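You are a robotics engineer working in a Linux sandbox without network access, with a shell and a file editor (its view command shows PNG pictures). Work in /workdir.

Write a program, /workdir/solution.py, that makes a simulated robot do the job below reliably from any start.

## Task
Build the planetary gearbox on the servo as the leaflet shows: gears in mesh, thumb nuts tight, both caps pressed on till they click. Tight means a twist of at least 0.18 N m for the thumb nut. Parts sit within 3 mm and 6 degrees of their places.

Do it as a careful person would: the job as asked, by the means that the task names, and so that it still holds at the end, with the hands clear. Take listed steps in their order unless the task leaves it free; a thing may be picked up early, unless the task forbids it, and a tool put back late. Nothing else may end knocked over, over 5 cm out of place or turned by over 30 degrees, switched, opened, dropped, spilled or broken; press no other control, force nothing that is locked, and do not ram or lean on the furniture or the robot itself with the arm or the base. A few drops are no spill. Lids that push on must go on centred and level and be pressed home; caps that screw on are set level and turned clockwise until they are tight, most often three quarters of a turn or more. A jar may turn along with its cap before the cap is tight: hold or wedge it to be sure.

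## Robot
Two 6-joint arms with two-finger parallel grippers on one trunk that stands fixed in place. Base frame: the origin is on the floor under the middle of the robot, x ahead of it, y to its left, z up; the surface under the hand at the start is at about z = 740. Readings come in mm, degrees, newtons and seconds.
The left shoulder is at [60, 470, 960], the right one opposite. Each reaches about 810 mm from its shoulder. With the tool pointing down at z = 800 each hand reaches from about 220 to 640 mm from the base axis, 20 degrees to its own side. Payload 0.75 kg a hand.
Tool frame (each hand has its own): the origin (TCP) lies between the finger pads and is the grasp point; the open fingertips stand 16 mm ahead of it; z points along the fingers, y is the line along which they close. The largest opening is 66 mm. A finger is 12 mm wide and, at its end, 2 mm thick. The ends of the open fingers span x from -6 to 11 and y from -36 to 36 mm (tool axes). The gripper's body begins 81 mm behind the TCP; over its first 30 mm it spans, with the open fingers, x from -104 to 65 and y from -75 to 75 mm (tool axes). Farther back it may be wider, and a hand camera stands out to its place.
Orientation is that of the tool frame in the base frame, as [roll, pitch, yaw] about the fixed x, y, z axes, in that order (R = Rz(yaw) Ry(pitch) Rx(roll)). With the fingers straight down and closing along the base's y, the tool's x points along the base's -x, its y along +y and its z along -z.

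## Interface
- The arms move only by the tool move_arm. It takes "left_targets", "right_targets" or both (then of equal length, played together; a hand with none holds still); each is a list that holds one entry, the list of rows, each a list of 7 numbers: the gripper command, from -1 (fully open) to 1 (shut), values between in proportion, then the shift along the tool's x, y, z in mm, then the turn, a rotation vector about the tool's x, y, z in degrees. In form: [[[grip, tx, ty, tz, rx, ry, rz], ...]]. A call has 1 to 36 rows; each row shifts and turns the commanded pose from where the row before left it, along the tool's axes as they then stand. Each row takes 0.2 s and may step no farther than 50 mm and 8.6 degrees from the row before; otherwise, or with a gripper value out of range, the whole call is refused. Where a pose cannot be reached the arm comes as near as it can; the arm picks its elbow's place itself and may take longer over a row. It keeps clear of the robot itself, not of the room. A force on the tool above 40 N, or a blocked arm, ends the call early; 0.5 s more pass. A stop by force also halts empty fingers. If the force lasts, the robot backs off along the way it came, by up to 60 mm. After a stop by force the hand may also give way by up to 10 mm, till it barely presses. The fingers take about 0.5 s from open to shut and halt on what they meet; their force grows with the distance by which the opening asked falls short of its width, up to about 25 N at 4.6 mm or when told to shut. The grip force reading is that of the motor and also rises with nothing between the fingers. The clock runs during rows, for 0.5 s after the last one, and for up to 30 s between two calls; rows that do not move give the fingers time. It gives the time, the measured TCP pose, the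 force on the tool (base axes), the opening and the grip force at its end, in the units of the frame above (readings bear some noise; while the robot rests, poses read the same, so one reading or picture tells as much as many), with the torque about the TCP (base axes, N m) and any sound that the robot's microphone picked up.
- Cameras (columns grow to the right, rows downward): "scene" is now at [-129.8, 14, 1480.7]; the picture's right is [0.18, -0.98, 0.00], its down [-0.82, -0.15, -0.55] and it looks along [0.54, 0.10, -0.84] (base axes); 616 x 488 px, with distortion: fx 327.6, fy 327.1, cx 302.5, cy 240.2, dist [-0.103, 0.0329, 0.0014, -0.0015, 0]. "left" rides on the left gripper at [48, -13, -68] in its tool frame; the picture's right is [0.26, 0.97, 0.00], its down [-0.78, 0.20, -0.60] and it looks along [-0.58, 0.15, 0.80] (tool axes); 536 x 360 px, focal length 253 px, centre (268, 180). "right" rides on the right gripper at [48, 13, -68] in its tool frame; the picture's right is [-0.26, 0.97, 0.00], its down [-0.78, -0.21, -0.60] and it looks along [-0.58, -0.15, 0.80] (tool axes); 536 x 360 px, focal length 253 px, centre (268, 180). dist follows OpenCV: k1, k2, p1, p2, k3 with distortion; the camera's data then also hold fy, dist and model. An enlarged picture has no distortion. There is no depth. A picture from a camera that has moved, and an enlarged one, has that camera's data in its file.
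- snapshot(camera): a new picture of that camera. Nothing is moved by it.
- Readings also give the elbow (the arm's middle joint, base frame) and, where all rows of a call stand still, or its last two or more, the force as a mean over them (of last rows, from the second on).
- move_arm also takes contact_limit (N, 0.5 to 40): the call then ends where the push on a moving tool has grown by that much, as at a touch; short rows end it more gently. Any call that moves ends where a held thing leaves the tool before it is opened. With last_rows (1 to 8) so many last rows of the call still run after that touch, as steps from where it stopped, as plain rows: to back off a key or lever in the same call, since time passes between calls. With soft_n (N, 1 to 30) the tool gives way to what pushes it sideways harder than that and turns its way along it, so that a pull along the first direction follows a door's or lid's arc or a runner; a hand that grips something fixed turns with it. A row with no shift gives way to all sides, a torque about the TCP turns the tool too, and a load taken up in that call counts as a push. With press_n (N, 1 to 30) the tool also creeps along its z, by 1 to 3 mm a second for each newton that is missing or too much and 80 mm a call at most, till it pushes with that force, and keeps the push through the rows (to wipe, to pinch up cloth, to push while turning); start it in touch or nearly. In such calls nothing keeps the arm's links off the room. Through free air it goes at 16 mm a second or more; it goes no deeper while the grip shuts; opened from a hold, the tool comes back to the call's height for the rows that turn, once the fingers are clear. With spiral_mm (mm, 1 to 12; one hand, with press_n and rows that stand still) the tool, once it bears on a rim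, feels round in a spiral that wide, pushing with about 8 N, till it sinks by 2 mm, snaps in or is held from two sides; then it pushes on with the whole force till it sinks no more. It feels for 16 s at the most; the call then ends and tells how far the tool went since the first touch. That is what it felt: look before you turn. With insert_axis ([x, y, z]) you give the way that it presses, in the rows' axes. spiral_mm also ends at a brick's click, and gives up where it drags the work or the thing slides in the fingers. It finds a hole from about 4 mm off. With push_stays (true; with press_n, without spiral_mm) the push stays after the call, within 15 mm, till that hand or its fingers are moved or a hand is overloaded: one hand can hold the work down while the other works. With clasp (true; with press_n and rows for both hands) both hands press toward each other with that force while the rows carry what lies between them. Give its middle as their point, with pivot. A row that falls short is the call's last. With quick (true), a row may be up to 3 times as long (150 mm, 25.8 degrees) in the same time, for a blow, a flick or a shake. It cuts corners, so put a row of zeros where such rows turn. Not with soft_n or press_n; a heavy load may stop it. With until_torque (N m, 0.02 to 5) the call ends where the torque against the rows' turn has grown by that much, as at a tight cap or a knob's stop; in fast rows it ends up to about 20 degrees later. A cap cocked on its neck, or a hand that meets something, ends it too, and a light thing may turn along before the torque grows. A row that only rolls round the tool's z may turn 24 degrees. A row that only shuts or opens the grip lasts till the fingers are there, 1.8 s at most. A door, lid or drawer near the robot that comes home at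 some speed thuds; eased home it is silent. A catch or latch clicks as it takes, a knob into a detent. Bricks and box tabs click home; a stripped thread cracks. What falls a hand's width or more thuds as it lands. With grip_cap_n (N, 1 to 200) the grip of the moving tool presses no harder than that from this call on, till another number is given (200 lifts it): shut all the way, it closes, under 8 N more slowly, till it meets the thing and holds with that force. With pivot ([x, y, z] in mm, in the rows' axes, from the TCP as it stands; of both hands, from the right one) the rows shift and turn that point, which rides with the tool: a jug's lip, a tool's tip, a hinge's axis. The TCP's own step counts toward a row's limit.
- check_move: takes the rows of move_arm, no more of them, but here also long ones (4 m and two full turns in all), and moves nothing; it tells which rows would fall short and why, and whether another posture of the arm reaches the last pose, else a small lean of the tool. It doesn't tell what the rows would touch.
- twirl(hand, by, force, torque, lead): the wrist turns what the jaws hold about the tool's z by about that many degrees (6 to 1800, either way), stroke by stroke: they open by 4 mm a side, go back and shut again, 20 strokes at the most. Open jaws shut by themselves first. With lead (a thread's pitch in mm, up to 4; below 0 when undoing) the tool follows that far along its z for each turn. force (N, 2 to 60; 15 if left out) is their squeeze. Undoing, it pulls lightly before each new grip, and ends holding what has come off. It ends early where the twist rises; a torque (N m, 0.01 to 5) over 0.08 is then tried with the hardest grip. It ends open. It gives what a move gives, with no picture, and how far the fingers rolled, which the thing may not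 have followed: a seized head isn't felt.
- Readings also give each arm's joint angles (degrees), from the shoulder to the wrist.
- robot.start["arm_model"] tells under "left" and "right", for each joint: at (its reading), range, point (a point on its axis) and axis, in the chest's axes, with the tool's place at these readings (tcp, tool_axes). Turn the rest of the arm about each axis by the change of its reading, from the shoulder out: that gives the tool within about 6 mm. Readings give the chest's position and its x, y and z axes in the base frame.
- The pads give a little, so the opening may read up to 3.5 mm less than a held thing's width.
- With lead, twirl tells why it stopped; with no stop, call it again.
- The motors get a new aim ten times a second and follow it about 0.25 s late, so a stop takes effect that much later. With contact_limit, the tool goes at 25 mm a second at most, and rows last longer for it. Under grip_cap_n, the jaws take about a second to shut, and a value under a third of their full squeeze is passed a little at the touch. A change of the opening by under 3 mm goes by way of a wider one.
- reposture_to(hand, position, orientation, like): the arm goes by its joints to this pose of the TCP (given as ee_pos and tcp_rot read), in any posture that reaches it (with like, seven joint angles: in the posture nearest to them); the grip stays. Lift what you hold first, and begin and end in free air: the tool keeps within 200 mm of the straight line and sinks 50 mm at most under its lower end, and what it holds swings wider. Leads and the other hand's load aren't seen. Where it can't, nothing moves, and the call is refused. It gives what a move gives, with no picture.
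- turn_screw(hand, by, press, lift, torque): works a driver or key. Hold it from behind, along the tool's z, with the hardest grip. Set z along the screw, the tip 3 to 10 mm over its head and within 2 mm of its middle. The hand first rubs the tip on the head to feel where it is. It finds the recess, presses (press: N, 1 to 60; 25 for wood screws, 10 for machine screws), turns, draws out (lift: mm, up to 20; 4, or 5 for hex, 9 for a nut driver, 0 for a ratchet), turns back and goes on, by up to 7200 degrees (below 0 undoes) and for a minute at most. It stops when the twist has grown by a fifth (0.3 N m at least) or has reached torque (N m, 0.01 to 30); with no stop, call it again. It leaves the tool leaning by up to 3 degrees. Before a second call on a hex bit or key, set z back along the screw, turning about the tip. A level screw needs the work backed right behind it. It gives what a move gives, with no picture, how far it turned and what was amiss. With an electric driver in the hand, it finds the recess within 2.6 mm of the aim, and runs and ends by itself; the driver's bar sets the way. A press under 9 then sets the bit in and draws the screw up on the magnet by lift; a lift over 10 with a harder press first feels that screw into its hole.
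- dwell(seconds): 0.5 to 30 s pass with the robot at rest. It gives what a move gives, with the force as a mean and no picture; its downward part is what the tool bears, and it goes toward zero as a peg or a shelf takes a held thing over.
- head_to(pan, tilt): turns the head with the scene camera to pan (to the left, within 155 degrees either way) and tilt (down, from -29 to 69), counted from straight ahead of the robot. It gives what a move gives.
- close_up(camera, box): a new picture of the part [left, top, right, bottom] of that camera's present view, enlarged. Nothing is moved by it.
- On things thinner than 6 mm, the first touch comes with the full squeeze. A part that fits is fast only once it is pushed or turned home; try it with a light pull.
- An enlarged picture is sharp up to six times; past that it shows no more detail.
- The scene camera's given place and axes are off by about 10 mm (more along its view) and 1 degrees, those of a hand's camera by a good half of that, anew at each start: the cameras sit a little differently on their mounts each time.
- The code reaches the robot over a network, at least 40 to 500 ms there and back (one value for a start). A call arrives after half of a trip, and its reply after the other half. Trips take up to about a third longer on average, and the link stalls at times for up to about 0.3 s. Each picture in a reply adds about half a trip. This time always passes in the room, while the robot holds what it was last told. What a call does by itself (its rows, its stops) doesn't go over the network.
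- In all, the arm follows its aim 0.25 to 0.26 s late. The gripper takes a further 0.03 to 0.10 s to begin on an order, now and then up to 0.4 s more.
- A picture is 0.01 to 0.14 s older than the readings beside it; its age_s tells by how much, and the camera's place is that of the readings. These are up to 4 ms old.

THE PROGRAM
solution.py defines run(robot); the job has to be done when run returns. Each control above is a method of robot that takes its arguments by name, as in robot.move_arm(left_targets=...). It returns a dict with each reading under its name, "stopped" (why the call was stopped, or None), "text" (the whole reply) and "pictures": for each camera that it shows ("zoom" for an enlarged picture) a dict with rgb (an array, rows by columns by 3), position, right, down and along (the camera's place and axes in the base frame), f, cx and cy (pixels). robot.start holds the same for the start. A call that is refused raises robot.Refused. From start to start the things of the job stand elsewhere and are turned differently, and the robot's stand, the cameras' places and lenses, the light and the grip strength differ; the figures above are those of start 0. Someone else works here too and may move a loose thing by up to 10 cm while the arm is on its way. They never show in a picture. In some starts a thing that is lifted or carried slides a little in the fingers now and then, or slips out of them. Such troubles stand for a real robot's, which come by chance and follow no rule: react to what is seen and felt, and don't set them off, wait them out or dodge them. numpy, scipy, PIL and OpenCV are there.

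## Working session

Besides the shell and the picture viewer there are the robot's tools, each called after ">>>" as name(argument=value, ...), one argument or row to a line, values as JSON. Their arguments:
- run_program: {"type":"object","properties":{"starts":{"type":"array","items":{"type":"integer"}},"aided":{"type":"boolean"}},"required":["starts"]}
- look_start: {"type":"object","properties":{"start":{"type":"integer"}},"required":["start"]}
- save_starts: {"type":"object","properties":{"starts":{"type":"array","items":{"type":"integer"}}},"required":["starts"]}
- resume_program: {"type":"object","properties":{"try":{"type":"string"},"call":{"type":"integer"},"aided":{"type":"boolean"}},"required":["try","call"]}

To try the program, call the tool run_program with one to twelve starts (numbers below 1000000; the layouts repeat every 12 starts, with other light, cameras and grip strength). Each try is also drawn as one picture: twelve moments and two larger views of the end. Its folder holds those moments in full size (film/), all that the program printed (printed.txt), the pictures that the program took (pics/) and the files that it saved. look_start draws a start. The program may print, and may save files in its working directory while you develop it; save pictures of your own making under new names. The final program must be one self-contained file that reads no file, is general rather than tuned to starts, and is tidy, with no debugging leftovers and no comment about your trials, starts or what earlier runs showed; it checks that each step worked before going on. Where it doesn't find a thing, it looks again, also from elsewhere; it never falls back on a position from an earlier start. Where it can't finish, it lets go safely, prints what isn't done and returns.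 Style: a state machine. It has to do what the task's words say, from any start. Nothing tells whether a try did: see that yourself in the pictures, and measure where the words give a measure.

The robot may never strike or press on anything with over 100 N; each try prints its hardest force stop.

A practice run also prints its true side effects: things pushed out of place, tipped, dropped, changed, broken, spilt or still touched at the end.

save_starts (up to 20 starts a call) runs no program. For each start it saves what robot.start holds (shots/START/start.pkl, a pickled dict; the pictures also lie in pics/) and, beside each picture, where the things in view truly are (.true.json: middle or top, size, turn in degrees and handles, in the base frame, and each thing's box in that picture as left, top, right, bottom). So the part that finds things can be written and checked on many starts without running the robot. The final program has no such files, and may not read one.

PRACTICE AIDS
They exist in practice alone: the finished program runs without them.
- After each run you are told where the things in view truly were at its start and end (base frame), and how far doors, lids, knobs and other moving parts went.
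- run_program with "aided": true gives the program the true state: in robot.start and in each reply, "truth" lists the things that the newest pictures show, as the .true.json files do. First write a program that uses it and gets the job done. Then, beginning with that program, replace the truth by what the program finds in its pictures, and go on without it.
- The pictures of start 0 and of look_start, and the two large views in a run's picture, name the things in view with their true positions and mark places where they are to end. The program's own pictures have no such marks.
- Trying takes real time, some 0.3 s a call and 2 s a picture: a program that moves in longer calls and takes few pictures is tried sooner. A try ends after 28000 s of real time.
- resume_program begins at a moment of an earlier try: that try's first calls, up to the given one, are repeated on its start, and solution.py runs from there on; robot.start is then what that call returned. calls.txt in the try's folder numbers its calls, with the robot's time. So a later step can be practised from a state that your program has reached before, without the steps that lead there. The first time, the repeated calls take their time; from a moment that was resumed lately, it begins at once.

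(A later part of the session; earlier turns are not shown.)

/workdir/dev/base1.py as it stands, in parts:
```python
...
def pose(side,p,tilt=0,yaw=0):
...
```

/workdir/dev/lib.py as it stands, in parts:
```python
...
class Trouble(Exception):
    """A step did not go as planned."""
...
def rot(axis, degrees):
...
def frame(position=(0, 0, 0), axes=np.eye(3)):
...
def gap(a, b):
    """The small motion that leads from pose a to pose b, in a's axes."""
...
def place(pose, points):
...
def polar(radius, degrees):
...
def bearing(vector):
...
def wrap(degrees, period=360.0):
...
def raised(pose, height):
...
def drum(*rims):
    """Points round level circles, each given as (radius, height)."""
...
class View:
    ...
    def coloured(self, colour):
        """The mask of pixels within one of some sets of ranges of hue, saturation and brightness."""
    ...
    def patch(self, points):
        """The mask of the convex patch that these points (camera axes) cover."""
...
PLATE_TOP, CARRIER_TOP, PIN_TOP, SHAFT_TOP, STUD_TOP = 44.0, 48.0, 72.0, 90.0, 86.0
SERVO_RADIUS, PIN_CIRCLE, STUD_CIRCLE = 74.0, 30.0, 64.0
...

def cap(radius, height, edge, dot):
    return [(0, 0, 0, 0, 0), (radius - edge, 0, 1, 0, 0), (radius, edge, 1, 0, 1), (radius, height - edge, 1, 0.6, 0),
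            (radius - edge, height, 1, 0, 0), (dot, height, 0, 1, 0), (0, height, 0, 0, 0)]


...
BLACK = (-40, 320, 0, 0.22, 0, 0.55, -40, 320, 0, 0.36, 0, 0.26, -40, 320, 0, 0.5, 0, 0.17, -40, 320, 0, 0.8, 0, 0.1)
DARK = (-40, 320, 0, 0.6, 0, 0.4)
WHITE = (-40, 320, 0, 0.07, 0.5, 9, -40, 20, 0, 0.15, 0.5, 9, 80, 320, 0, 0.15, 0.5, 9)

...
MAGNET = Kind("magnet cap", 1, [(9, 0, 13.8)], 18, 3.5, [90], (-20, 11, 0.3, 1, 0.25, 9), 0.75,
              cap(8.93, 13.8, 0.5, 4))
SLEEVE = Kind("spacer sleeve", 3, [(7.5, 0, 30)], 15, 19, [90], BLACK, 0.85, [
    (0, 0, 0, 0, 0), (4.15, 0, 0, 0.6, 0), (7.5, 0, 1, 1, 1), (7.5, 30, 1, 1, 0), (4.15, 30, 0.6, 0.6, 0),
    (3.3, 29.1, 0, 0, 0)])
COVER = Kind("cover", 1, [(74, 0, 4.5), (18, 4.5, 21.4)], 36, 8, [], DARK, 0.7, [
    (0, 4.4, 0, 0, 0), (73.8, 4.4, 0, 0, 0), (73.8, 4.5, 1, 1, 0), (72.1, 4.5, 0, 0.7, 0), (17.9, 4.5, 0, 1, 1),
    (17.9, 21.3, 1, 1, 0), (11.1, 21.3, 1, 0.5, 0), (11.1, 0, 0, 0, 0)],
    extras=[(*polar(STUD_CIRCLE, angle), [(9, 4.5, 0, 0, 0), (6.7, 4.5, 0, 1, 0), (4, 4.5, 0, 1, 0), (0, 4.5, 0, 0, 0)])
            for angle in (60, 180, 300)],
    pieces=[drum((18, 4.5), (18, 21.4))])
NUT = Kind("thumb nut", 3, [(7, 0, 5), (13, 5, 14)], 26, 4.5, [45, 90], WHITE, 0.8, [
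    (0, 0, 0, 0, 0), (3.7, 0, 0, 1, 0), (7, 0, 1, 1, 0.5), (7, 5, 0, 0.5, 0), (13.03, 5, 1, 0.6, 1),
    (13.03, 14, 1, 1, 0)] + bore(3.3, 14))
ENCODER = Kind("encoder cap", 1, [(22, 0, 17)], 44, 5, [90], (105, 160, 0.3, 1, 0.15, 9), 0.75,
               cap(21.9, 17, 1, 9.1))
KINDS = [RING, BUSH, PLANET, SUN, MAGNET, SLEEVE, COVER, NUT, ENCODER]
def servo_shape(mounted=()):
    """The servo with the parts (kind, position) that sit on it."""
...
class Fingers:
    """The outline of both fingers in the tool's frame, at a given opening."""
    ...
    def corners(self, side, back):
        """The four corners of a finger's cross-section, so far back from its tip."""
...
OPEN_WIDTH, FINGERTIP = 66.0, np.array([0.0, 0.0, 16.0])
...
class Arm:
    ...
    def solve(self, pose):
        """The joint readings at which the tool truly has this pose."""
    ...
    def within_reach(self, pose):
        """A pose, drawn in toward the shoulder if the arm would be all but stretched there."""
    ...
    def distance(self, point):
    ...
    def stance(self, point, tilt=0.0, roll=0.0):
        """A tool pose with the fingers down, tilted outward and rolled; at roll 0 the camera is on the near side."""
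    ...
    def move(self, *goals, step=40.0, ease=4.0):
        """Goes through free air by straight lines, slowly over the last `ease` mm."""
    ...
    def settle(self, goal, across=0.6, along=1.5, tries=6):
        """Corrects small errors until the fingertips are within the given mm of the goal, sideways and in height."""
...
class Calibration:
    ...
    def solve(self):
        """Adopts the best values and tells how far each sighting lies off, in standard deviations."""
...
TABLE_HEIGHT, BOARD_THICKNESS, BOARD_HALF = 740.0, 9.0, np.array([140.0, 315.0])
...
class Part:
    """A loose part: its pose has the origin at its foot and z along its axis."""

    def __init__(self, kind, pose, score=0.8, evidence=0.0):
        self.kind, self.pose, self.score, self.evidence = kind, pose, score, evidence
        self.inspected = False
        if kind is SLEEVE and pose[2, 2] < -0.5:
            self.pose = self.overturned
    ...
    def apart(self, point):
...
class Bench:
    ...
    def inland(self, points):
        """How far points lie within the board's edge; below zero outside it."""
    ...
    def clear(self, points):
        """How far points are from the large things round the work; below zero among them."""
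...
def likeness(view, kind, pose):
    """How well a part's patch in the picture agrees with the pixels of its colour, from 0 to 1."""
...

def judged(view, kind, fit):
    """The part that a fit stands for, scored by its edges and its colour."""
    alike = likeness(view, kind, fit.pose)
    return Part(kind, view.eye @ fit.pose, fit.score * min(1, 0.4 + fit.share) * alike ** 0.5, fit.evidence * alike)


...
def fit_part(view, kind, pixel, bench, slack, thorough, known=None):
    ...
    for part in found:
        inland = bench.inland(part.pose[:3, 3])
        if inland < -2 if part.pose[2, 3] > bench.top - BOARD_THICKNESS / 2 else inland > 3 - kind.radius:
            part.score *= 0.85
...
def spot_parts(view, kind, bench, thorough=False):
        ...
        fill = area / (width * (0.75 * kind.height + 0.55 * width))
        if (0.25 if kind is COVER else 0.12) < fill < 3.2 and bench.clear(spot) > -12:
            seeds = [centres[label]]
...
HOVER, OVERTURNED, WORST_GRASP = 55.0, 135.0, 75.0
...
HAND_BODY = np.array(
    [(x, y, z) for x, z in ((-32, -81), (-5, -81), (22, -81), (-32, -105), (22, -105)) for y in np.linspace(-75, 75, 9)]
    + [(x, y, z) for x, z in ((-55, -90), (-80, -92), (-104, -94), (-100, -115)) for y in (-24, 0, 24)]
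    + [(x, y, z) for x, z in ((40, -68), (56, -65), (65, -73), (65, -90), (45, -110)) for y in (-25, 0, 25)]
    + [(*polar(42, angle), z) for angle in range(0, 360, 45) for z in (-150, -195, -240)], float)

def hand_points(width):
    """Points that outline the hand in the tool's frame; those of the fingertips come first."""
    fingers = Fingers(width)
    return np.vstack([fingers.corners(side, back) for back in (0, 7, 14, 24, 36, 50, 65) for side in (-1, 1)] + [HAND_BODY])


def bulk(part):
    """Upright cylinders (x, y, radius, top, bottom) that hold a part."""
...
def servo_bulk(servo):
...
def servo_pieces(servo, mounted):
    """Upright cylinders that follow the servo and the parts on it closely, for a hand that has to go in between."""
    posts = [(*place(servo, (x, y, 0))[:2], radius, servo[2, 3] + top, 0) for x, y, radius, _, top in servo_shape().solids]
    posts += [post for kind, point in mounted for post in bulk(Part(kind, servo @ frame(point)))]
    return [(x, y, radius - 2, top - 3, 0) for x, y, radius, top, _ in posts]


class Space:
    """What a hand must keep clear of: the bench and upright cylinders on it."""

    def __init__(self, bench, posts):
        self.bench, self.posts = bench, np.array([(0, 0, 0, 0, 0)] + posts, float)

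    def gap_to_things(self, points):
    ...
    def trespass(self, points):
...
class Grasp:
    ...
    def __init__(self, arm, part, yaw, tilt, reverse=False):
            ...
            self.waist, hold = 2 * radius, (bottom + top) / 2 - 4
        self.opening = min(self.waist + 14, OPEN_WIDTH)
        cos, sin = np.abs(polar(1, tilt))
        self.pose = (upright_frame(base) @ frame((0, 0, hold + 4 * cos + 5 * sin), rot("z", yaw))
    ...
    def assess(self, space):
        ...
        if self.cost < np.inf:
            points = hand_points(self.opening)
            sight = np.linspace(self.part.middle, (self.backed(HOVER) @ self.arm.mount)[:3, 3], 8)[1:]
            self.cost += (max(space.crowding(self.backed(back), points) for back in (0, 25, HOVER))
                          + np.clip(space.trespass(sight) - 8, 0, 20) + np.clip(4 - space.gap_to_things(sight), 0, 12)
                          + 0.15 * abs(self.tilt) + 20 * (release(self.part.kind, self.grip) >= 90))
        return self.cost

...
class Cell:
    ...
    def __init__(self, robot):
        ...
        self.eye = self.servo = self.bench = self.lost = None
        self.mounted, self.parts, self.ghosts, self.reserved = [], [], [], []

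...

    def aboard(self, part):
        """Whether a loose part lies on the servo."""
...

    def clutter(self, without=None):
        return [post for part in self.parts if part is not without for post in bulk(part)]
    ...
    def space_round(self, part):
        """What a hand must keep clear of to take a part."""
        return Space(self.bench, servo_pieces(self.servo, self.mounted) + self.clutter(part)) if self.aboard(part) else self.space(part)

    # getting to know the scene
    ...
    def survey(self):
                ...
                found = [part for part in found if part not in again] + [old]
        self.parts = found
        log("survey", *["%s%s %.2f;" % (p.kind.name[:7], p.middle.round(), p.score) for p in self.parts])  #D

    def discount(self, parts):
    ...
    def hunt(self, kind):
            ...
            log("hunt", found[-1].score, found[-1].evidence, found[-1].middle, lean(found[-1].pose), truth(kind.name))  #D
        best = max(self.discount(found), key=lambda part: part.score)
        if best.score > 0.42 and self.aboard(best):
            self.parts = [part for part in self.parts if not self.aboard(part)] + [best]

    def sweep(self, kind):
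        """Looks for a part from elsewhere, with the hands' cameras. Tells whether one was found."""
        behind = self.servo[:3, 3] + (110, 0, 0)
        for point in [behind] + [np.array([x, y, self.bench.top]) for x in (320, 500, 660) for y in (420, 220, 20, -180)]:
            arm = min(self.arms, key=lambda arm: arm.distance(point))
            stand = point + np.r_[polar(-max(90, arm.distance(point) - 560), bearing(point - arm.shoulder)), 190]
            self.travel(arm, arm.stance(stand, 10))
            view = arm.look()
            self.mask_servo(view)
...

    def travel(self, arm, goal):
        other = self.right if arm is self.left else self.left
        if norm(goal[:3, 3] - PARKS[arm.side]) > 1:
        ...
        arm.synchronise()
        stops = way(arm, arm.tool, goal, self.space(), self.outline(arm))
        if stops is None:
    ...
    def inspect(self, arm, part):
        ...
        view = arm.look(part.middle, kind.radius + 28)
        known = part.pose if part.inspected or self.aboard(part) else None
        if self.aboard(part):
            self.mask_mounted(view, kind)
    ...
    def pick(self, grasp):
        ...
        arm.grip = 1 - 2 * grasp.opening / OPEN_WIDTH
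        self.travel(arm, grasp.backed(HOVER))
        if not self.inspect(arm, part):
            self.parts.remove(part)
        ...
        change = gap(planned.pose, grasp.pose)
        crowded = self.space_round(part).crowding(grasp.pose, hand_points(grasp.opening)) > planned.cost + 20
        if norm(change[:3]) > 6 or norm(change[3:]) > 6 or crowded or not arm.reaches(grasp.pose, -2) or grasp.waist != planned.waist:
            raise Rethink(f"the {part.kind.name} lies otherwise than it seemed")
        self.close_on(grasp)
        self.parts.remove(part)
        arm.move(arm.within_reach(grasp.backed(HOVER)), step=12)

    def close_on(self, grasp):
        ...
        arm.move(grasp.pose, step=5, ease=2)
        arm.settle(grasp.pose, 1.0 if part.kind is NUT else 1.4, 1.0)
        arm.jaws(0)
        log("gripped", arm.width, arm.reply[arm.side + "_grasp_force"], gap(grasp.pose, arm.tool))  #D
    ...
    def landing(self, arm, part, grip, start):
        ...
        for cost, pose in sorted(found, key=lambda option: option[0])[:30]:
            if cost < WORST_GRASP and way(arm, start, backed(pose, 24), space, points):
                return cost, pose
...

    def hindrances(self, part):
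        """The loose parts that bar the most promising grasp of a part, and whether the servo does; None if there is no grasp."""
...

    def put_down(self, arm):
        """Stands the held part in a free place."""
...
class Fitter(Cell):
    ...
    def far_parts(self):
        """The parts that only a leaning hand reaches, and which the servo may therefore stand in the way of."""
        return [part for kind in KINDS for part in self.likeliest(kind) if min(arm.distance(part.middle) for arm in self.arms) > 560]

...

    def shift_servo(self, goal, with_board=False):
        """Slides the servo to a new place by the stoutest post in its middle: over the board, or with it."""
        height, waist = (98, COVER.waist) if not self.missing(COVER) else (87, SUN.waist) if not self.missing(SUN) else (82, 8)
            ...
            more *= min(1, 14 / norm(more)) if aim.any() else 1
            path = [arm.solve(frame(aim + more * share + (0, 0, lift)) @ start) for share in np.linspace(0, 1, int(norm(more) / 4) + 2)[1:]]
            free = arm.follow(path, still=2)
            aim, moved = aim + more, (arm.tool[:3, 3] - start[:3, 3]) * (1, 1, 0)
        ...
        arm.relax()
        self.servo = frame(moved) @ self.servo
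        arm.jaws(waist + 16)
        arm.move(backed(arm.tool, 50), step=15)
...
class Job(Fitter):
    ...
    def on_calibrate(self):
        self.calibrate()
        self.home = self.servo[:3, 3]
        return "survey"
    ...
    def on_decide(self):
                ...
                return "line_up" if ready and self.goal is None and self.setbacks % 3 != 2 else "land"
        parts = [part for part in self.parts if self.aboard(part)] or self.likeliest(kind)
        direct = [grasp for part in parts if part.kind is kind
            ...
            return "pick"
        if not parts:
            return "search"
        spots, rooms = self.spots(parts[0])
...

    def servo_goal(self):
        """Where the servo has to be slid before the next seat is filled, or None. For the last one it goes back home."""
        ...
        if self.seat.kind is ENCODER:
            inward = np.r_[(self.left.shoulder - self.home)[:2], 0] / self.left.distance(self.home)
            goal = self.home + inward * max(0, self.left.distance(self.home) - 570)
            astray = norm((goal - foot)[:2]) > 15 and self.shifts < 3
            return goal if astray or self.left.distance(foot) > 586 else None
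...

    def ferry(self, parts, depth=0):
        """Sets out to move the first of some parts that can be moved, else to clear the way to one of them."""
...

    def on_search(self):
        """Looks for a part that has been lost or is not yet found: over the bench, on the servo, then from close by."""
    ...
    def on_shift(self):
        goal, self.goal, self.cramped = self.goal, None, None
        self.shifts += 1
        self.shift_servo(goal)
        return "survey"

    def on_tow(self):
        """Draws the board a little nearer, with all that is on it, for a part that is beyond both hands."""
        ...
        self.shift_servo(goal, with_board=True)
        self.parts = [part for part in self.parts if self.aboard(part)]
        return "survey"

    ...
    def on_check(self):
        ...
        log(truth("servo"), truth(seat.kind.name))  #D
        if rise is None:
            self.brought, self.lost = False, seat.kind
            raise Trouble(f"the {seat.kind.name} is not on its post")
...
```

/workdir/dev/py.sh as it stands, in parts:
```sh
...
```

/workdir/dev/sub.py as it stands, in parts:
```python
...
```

View /tmp/m.png

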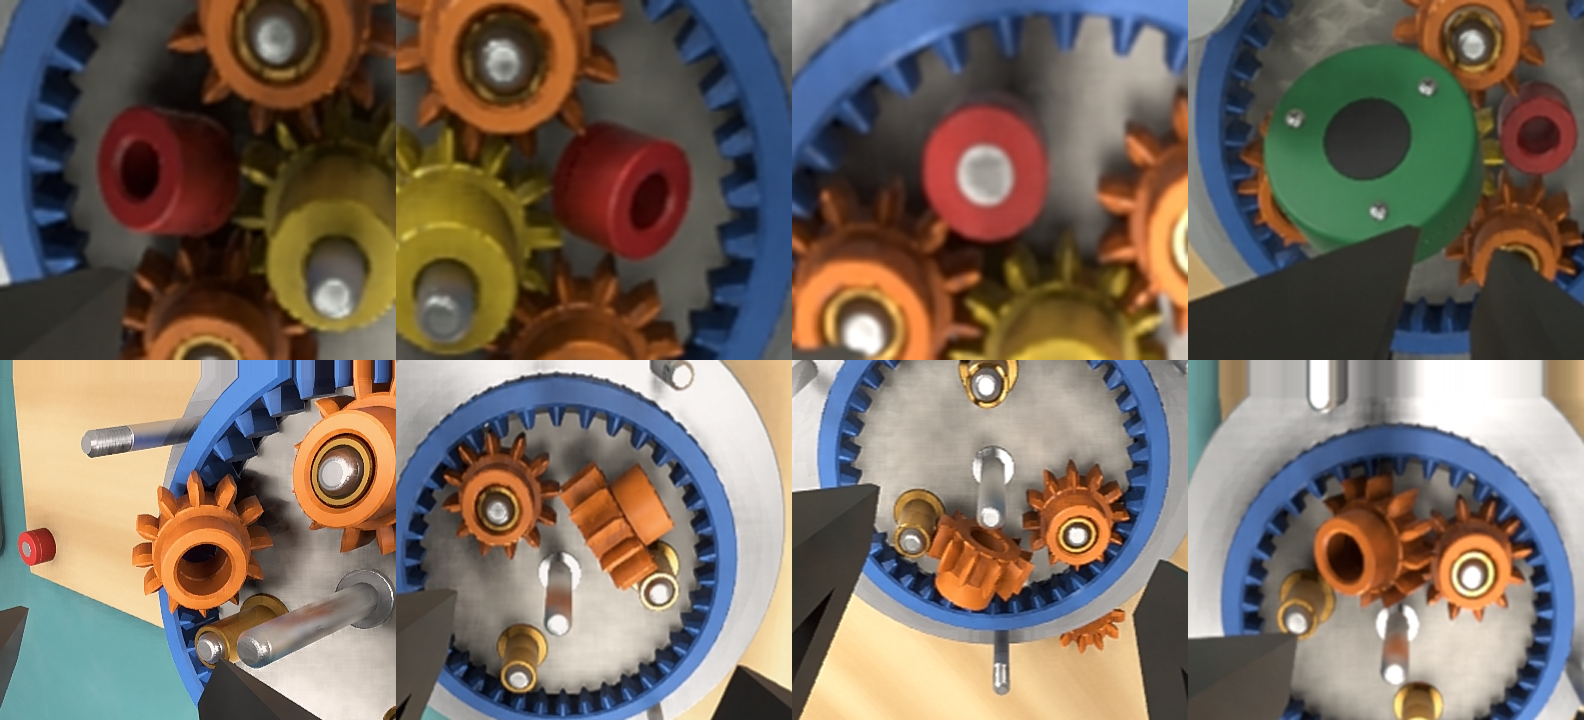

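```bash
cd /workdir/dev; cat > /tmp/e.py <<'E'
from sub import *
# caps: underside
sub('30','''def cap(radius, height, edge, dot):
    return [(0, 0, 0, 0, 0), (radius - edge, 0, 1, 0, 0),''','''def cap(radius, height, edge, dot, hole):
    return [(0, 0, 0, 0, 0), (hole, 0, 0, 1, 0), (radius - edge, 0, 1, 0, 0),''')
sub('30','cap(8.93, 13.8, 0.5, 4)','cap(8.93, 13.8, 0.5, 4, 4.2)')
sub('30','cap(21.9, 17, 1, 9.1)','cap(21.9, 17, 1, 9.1, 18.2)')
sub('30','DARK = (-40, 320, 0, 0.6, 0, 0.4)\n','DARK, GREY = (-40, 320, 0, 0.6, 0, 0.4), (-40, 320, 0, 0.35, 0, 9)\n')
sub('60','''def judged(view, kind, fit):
    """The part that a fit stands for, scored by its edges and its colour."""
    alike = likeness(view, kind, fit.pose)
    return Part(kind, view.eye @ fit.pose, fit.score * min(1, 0.4 + fit.share) * alike ** 0.5, fit.evidence * alike)
''','''def wrong_way_up(view, pose):
    """Whether the magnet cap shows its red bore where a pose has its grey magnet, or the other way round."""
    facing = -pose[:3, 2] @ pose[:3, 3] / norm(pose[:3, 3])
    middle = view.patch(place(pose, drum((2.2, MAGNET.height * (facing > 0))))) * view.free
    grey = (view.coloured(GREY) * middle).sum()
    return abs(facing) > 0.25 and (grey < 0.2 * middle.sum() if facing > 0 else grey > 0.8 * middle.sum())


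def judged(view, kind, fit):
    """The part that a fit stands for, scored by its edges and its colour."""
    alike = likeness(view, kind, fit.pose)
    part = Part(kind, view.eye @ fit.pose, fit.score * min(1, 0.4 + fit.share) * alike ** 0.5, fit.evidence * alike)
    if kind is MAGNET and wrong_way_up(view, fit.pose):
        part.pose = part.overturned
    return part
''')
sub('60','''        self.inspected = False
        if kind is SLEEVE''','''        self.inspected = self.aboard = False
        if kind is SLEEVE''')
sub('60','''    """A loose part: its pose has the origin at its foot and z along its axis."""''','''    """A loose part: its pose has the origin at its foot and z along its axis. One that is `aboard` lies on the servo."""''')
sub('60','''        inland = bench.inland(part.pose[:3, 3])
        if inland < -2 if part.pose[2, 3] > bench.top - BOARD_THICKNESS / 2 else inland > 3 - kind.radius:''','''        inland = bench.inland(part.middle)
        if inland < -2 if part.middle[2] > bench.top + (kind.height - BOARD_THICKNESS) / 2 else inland > 3 - kind.radius:''')
sub('60','fill < 3.2 and bench.clear(spot) > -12:','fill < 3.2 and bench.clear(spot) > (-50 if thorough else -12):')
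# fine fingers, shunned grasps
sub('70','''def hand_points(width):
    """Points that outline the hand in the tool's frame; those of the fingertips come first."""
    fingers = Fingers(width)
    return np.vstack([fingers.corners(side, back) for back in (0, 7, 14, 24, 36, 50, 65) for side in (-1, 1)] + [HAND_BODY])
''','''def hand_points(width, fine=False):
    """Points that outline the hand in the tool's frame, the fingertips first; no thin post passes between `fine` ones."""
    fingers = Fingers(width)
    slices = [fingers.corners(side, back) for back in (range(0, 66, 5) if fine else (0, 7, 14, 24, 36, 50, 65)) for side in (-1, 1)]
    faces = [np.linspace(corners[k], corners[k + 2], 8)[1:-1] for corners in slices for k in (0, 1) if fine]
    return np.vstack(slices + faces + [HAND_BODY])
''')
sub('70','''    posts = [(*place(servo, (x, y, 0))[:2], radius, servo[2, 3] + top, 0) for x, y, radius, _, top in servo_shape().solids]
    posts += [post for kind, point in mounted for post in bulk(Part(kind, servo @ frame(point)))]
    return [(x, y, radius - 2, top - 3, 0) for x, y, radius, top, _ in posts]
''','''    posts = [(*place(servo, (x, y, 0))[:2], radius, servo[2, 3] + top, 0) for x, y, radius, _, top in servo_shape().solids]
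    posts += [post for kind, point in mounted for post in bulk(Part(kind, servo @ frame(point)))]
    return [(x, y, radius - (3.5 if radius in (8, 17) else 1), top - 2, 0) for x, y, radius, top, _ in posts]
''')
sub('70','''    """What a hand must keep clear of: the bench and upright cylinders on it."""

    def __init__(self, bench, posts):
        self.bench, self.posts = bench, np.array([(0, 0, 0, 0, 0)] + posts, float)
''','''    """What a hand must keep clear of: the bench, upright cylinders on it, and tool poses at which a grasp has failed."""

    def __init__(self, bench, posts, failures=()):
        self.bench, self.posts, self.failures = bench, np.array([(0, 0, 0, 0, 0)] + posts, float), failures
''')
sub('70','''        self.opening = min(self.waist + 14, OPEN_WIDTH)
''','''        elif part.aboard:
            hold = kind.height - 5.5
        self.opening = min(self.waist + (8 if part.aboard else 14), OPEN_WIDTH)
''')
sub('70','''            points = hand_points(self.opening)
            sight = np.linspace(self.part.middle, (self.backed(HOVER) @ self.arm.mount)[:3, 3], 8)[1:]
            self.cost += (max(space.crowding(self.backed(back), points) for back in (0, 25, HOVER))
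                          + np.clip(space.trespass(sight) - 8, 0, 20) + np.clip(4 - space.gap_to_things(sight), 0, 12)
                          + 0.15 * abs(self.tilt) + 20 * (release(self.part.kind, self.grip) >= 90))
''','''            points, backs = hand_points(self.opening, self.part.aboard), range(0, 56, 6) if self.part.aboard else (0, 25, HOVER)
            sight = np.linspace(self.part.middle, (self.backed(HOVER) @ self.arm.mount)[:3, 3], 8)[1:]
            self.cost += (max(space.crowding(self.backed(back), points) for back in backs) * (0.6 if self.part.aboard else 1)
                          + np.clip(space.trespass(sight) - 8, 0, 20) + np.clip(4 - space.gap_to_things(sight), 0, 12)
                          + 0.15 * abs(self.tilt) + 20 * (release(self.part.kind, self.grip) >= 90)
                          + 12 * sum(norm(gap(failure, self.pose)) < 24 for failure in space.failures))
''')
# cell
sub('80','self.mounted, self.parts, self.ghosts, self.reserved = [], [], [], []','self.mounted, self.parts, self.ghosts, self.failures, self.reserved = [], [], [], [], []')
cut('80','    def aboard(self, part):','    def clutter(','')
sub('80','''        return Space(self.bench, servo_pieces(self.servo, self.mounted) + self.clutter(part)) if self.aboard(part) else self.space(part)
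''','''        servo = servo_pieces(self.servo, self.mounted) if part.aboard else servo_bulk(self.servo)
        return Space(self.bench, servo + self.clutter(part), self.failures)
''')
sub('80','''        self.parts = found
        log("survey"''','''        self.parts = found
        self.parts = [part for part in found if part.score > 0.45 or part in self.likeliest(part.kind) and self.reach(part) < 730]
        log("survey"''')
sub('80','''    def clutter(self''','''    def nearer_arm(self, point):
        return min(self.arms, key=lambda arm: arm.distance(point))

    def reach(self, part):
        return self.nearer_arm(part.middle).distance(part.middle)

    def clutter(self''')
sub('80','''        best = max(self.discount(found), key=lambda part: part.score)
        if best.score > 0.42 and self.aboard(best):
            self.parts = [part for part in self.parts if not self.aboard(part)] + [best]
''','''        best = max(self.discount(found), key=lambda part: part.score)
        best.aboard = best.apart(self.servo[:3, 3]) < SERVO_RADIUS + 5 and best.middle[2] > self.servo[2, 3] + PLATE_TOP
        if best.aboard and best.score > (0.42 if norm(found[0].middle - found[1].middle) < 9 else 0.62):
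            self.parts = [part for part in self.parts if not part.aboard] + [best]
''')
sub('80','''        behind = self.servo[:3, 3] + (110, 0, 0)
        for point in [behind] + [np.array([x, y, self.bench.top]) for x in (320, 500, 660) for y in (420, 220, 20, -180)]:
            arm = min(self.arms, key=lambda arm: arm.distance(point))
            stand = point + np.r_[polar(-max(90, arm.distance(point) - 560), bearing(point - arm.shoulder)), 190]
            self.travel(arm, arm.stance(stand, 10))
''','''        behind = self.servo[:3, 3] + (110, 0, 0)
        for point in [behind] + [np.array([x, y, self.bench.top]) for x in (230, 340, 500, 660) for y in (420, 220, 20, -180)]:
            arm, near = self.nearer_arm(point), point[0] < 250
            short = -40 if near else max(90, arm.distance(point) - 560)
            self.travel(arm, arm.stance(point + np.r_[polar(-short, bearing(point - arm.shoulder)), 190], -25 if near else 10))
''')
sub('80','''    def travel(self, arm, goal):
''','''    def travel(self, arm, goal, space=None):
''')
sub('80','stops = way(arm, arm.tool, goal, self.space(), self.outline(arm))','stops = way(arm, arm.tool, goal, space or self.space(), self.outline(arm))')
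sub('80','''        known = part.pose if part.inspected or self.aboard(part) else None
        if self.aboard(part):''','''        known = part.pose if part.inspected or part.aboard else None
        if part.aboard:''')
sub('80','''        self.travel(arm, grasp.backed(HOVER))
        if not self.inspect''','''        self.travel(arm, grasp.backed(HOVER), self.space_round(part) if part.aboard else None)
        if not self.inspect''')
sub('80','''        crowded = self.space_round(part).crowding(grasp.pose, hand_points(grasp.opening)) > planned.cost + 20
''','''        crowded = planned.cost + 20 < grasp.assess(self.space_round(part)) < np.inf
''')
sub('80','''        self.close_on(grasp)
        self.parts.remove(part)
        arm.move(arm.within_reach(grasp.backed(HOVER)), step=12)
''','''        self.failures.append(grasp.pose)
        self.close_on(grasp)
        self.failures.pop()
        self.parts.remove(part)
        arm.move(arm.within_reach(grasp.backed(HOVER)), step=12)
        if part.aboard:
            self.withdraw(arm)
''')
sub('80','''        arm.settle(grasp.pose, 1.0 if part.kind is NUT else 1.4, 1.0)
''','''        arm.settle(grasp.pose, 2.5 if part.aboard else 1.0 if part.kind is NUT else 1.4, 3.0 if part.aboard else 1.0)
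''')
cut('80','    def hindrances(self, part):','    def put_down(','''    def squatters(self, arm, part):
        """The loose parts that must go for an arm to have a place to stand a part in. That place is reserved."""
        spots, rooms = self.spots(part)
        far = norm(spots[:, :2] - arm.shoulder[:2], axis=1) > 640
        best = np.argmin((rooms < 20).sum(axis=0) + 9 * far + 0.002 * norm(spots - part.middle, axis=1))
        self.reserved.append((spots[best], part.kind.radius + 20))
        return [other for other, room in zip((other for other in self.parts if other is not part), rooms) if room[best] < 20]

    def hindrances(self, part):
        """The loose parts that keep a part from being moved, and whether the servo does."""
        for arm in self.arms:
            others = grasps(arm, part, self.space_round(part)) and self.squatters(arm, part)
            if others:
                return others, False
        spaces = [(other, Space(self.bench, bulk(other))) for other in self.parts if other is not part]
        servo, options = Space(self.bench, [] if part.aboard else servo_bulk(self.servo)), []
        for grasp in [grasp for arm in self.arms for grasp in grasps(arm, part, Space(self.bench, []))[:80]]:
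            points = grasp.sweep()
            others, barred = [other for other, space in spaces if space.gap_to_things(points) < 5], servo.gap_to_things(points) < 5
            if others or barred:
                options.append((grasp.cost + 12 * len(others) + 30 * barred, others, barred))
        return min(options, key=lambda option: option[0])[1:] if options else ([], False)

''')
sub('80','''            if cost < WORST_GRASP and way(arm, start, backed(pose, 24), space, points):''','''            if cost < WORST_GRASP and way(arm, raised(start, 40 * part.aboard), backed(pose, 24), space, points):''')
# fit
sub('85','if min(arm.distance(part.middle) for arm in self.arms) > 560]','if self.reach(part) > 560]')
sub('85','''    def shift_servo(self, goal, with_board=False):
        """Slides the servo to a new place by the stoutest post in its middle: over the board, or with it."""''','''    def shift_servo(self, goal, turn=0.0, with_board=False):
        """Slides the servo to a new place, and turns it, by the stoutest post in its middle: over the board, or with it."""''')
sub('85','''            path = [arm.solve(frame(aim + more * share + (0, 0, lift)) @ start) for share in np.linspace(0, 1, int(norm(more) / 4) + 2)[1:]]
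''','''            path = [arm.solve(frame(start[:3, 3] + aim + more * share + (0, 0, lift), rot("z", turn * max(share, aim.any())) @ start[:3, :3]))
                    for share in np.linspace(0, 1, int(norm(more) / 4) + 2)[1:]]
''')
sub('85','''        self.servo = frame(moved) @ self.servo
''','''        self.servo = frame(moved) @ self.servo @ frame(axes=rot("z", turn))
''')
# job
sub('90','self.home = self.servo[:3, 3]','self.home = self.servo.copy()')
sub('90','parts = [part for part in self.parts if self.aboard(part)] or self.likeliest(kind)','parts = [part for part in self.parts if part.aboard] or self.likeliest(kind)')
cut('90','''        if not parts:
            return "search"''','    def servo_goal','''        return self.ferry(parts) if parts else "search"

''')
sub('90','''            inward = np.r_[(self.left.shoulder - self.home)[:2], 0] / self.left.distance(self.home)
            goal = self.home + inward * max(0, self.left.distance(self.home) - 570)
''','''            home = self.home[:3, 3]
            goal = home + np.r_[polar(max(0, self.left.distance(home) - 570), bearing(self.left.shoulder - home)), 0]
''')
cut('90','    def ferry(self','    def on_search','''    def ferry(self, parts, needed=True):
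        """Sets out to move the first of some parts that can be moved, else to clear the way to one of them.

        A part that is not needed itself, and cannot be moved or may be no part at all, is left out of the plans.
        """
        for part in parts:
            plan = self.plan_ferry(part)
            if plan:
                self.grasp, self.after_pick = plan[1], "land"
                return "pick"
        for part in [part for part in parts if needed or part.score > 0.45]:
            others, barred = self.hindrances(part)
            log("hindrances", part.kind.name, part.middle, [other.kind.name for other in others], barred)  #D
            if barred and not self.cramped:
                self.cramped = part
                return "decide"
            if others and needed:
                return self.ferry(others, False)
            if self.reach(part) > 700 and self.bench.inland(part.middle) > 0 and self.tows < 2 and part.score > 0.45:
                self.goal = self.servo[:3, 3] + np.r_[polar(16, bearing(self.nearer_arm(part.middle).shoulder - part.middle)), 0]
                return "tow"
        if not needed:
            self.parts.remove(min(parts, key=lambda part: part.score))
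            return "decide"
        self.ghosts.append(parts[0])
        raise Trouble(f"the {parts[0].kind.name} cannot be brought within reach")

''')
sub('90','''        self.shifts += 1
        self.shift_servo(goal)
''','''        self.shifts += 1
        askew = wrap(bearing(self.home[:3, 0]) - bearing(self.servo[:3, 0]), 120)
        self.shift_servo(goal, 0 if self.missing(COVER) else np.clip(askew, -30, 30))
        self.parts = [part for part in self.parts if not part.aboard]
''')
sub('90','''        self.parts = [part for part in self.parts if self.aboard(part)]
        return "survey"''','''        self.parts = []
        return "survey"''')
sub('90','''        if rise is None:
            self.brought, self.lost''','''        if rise is None and self.twist >= TIGHT:
            rise = 0.0
        if rise is None:
            self.brought, self.lost''')
E
./py.sh /tmp/e.py; grep -n "self.aboard(" src/*; python3 build.py lib
```

```text
lib 2288 lines
```

```bash
cd /workdir/dev; ls; wc -l src/*; cat t_far.py; cat t_sur.py; cat t_lying.py
```

```text
base0.py
base1.py
build.py
cal6.pkl
d6.py
debug.py
dm.py
ev.sh
exp
k0.py
lay.py
lg.sh
lib.py
mont.py
py.sh
resume.txt
servo_ba.py
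servo_ba2.py
src
sub.py
sur6.pkl
t_board.py
t_cal.py
t_clip.py
t_col.py
t_cov.py
t_far.py
t_fing.py
t_goal.py
t_hand.py
t_kin.py
t_lag.py
t_load.py
t_lying.py
t_noise.py
t_nutcol.py
t_parts.py
t_plan.py
t_post.py
t_rep.py
t_ring.py
t_ring2.py
t_ring3.py
t_servo.py
t_set.py
t_stiff.py
t_sur.py
t_trim.py
v0.py
vis.py
    26 src/00_head.py
    76 src/10_geom.py
   279 src/20_vision.py
   128 src/30_parts.py
   236 src/40_arm.py
    91 src/50_calib.py
   230 src/60_bench.py
   182 src/70_plan.py
   429 src/80_cell.py
   289 src/85_fit.py
   235 src/90_job.py
  2201 total
import sys,time
from lib import *
def load(run,s,n):
    c,tag=restore(None,f'/workdir/runs/{run}_start{s}/ck/{n}.pkl')
    for k,v in dict(lost=None,tows=0,brought=False).items():
        if not hasattr(c,k): setattr(c,k,v)
    for a in c.arms: a.out_of_step=False
    return c
def show(c,p):
    t=time.time(); plan=c.plan_ferry(p); t=time.time()-t
    print(' ',p.kind.name,p.middle.round(),'lean',round(lean(p.pose)),'dist',[round(a.distance(p.middle)) for a in c.arms],'plan',plan and (round(plan[0]),plan[1].arm.side,plan[1].tilt,round(plan[1].cost),round(release(p.kind,plan[1].grip))),'%.1fs'%t)
    if not plan:
        t=time.time(); h=c.hindrances(p); free=[g for a in c.arms for g in grasps(a,p,Space(c.bench,[]))]
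        print('     hindr',h and ([o.kind.name for o in h[0]],h[1]),'free',[(g.tilt,round(g.cost)) for g in free[:6]],'%.1fs'%(time.time()-t))
if __name__=='__main__':
  for a in sys.argv[1:]:
    r,s,n,name=a.split(':'); c=load(r,s,n); print(a,'servo',c.servo[:3,3].round())
    for p in c.parts:
        if name in p.kind.name: show(c,p)
from t_col import *
def views(d,st):
    H=C[st]['head']; P=C[st]['servo']; V=[View(p,H,None) for p in d['scene'][1:]]
    px=V[0].pixels(place(P,drum((56,44),(60,44),(69,44)))).round().astype(int); grey=np.median(V[0].rgb[px[:,1],px[:,0]],0)
    for v in V: v.grey=grey; v.blank(place(inv(H)@P,drum((67,0),(74,38),(74,44))),2)
    return V,P
if __name__=='__main__':
  ims=[]; OUT={}
  for st in range(12):
    d=load(st); V,P=views(d,st); t0=time.time(); B=Bench(V[0],P); al=[p for v in V[1:] for k in KINDS for p in spot_parts(v,k,B)]; parts=sift(al,V[0].eye[:3,3]); T=truth(d,st); OUT[st]=(B,parts)
    print(st,'t %.1f'%(time.time()-t0),len(al),len(parts),'board',B.board[:3,3].round(),bearing(B.board[:3,0]).round(1),'miss',[k.name for k in KINDS if sum(p.kind is k for p in parts)<k.count])
    s=''
    for p in parts:
        e=[(norm(q-p.middle),t) for k,q,t in T if k is p.kind]; e,t=min(e,key=lambda x:x[0]) if e else (99,None)
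        if e>30 and (p.kind is ENCODER or p.score>.75): continue
        if e>30: s+=' [%s %s %.2f lean %d]'%(p.kind.name,p.middle.round(),p.score,lean(p.pose))
        elif e>3 or p.score<.5: s+=' %s %s e%.1f s%.2f lean %d/%d;'%(p.kind.name.split()[0],t['centre'][:2],e,p.score,lean(p.pose),t['tilt'])
    print('   ',s)
    #rej=[p for p in al if not any(p.apart(q.middle)<15 for q in parts)]; print('    rejected',[(p.kind.name,p.middle.round().tolist(),round(float(p.score),2)) for p in sorted(rej,key=lambda p:-p.score)[:3] if p.score>.2])
    im=overlay(V[0],[(p.kind.shape,inv(V[0].eye)@p.pose) for p in parts]); g=B._grid(B.table); m=(np.abs(B.clear(g))<2.1)|(np.abs(B.inland(g))<1)
    px=V[0].pixels(g[m]); px=px[V[0].usable(px)].round().astype(int); im[px[:,1],px[:,0]]=(0,0,255); ims.append(im[20:420])
  mont(ims,4,scale=.8); pickle.dump(OUT,open('sur6.pkl','wb'))
from t_rep import *
from t_clip import getview,KN
def cases(pred):
    for run in sorted(glob.glob('/workdir/runs/02[5789]_start*')+glob.glob('/workdir/runs/03*_start*')):
        cks=sorted(int(os.path.basename(f)[:-4]) for f in glob.glob(run+'/ck/*.pkl'))
        for f in sorted(glob.glob(run+'/dbg/*_part.pkl')):
            d=pickle.load(open(f,'rb'))
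            if 'truth' not in d or 'prior' not in d: continue
            k=KN[d['kind']]; mid=place(d['prior'],(0,0,k.height/2))
            t=[t for t in d['truth'] if np.hypot(*(np.array(t[1])-mid)[:2])<30]
            t=min(t,key=lambda t:norm(np.array(t[1])-mid)) if t else None
            if pred(k,t,d):
                n=int(os.path.basename(f)[:4]); r,s=os.path.basename(run).split('_start')
                c=load(r,s,max(x for x in cks if x<n)); v,_=getview(f)
                arm=min(c.arms,key=lambda a:0 if c.grasp and c.grasp.arm is a else 1); v.grey=arm.camera.grey
                yield f[14:-9],c,v,d,k,t,mid
if __name__=='__main__':
  ims=[]
  for name,c,v,d,k,t,mid in cases(lambda k,t,d:(t and t[2]>8) or (not t and k is not ENCODER)):
    if mid[2]>785: continue
    t0=time.time(); p=fit_part(v,k,v.pixels(mid[None])[0],c.bench,20,True,d['known'])
    f=refine([(v,k.shape)],inv(v.eye)@p.pose,inv(v.eye)@p.pose,doubt([.1]*6),(1,))
    print(name,k.name[:8],t and t[2],'lean %.0f score %.2f edge %.2f like %.2f'%(lean(p.pose),p.score,f.score,likeness(v,k,f.pose)),'%.1fs'%(time.time()-t0))
    im=overlay(v,[(k.shape,inv(v.eye)@p.pose)]); cv2.putText(im,name[2:].replace('start','').replace('/dbg','')+' %.2f'%p.score,(4,24),0,.9,(0,255,255),2); ims.append(im)
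  mont(ims,6,scale=.5)
```

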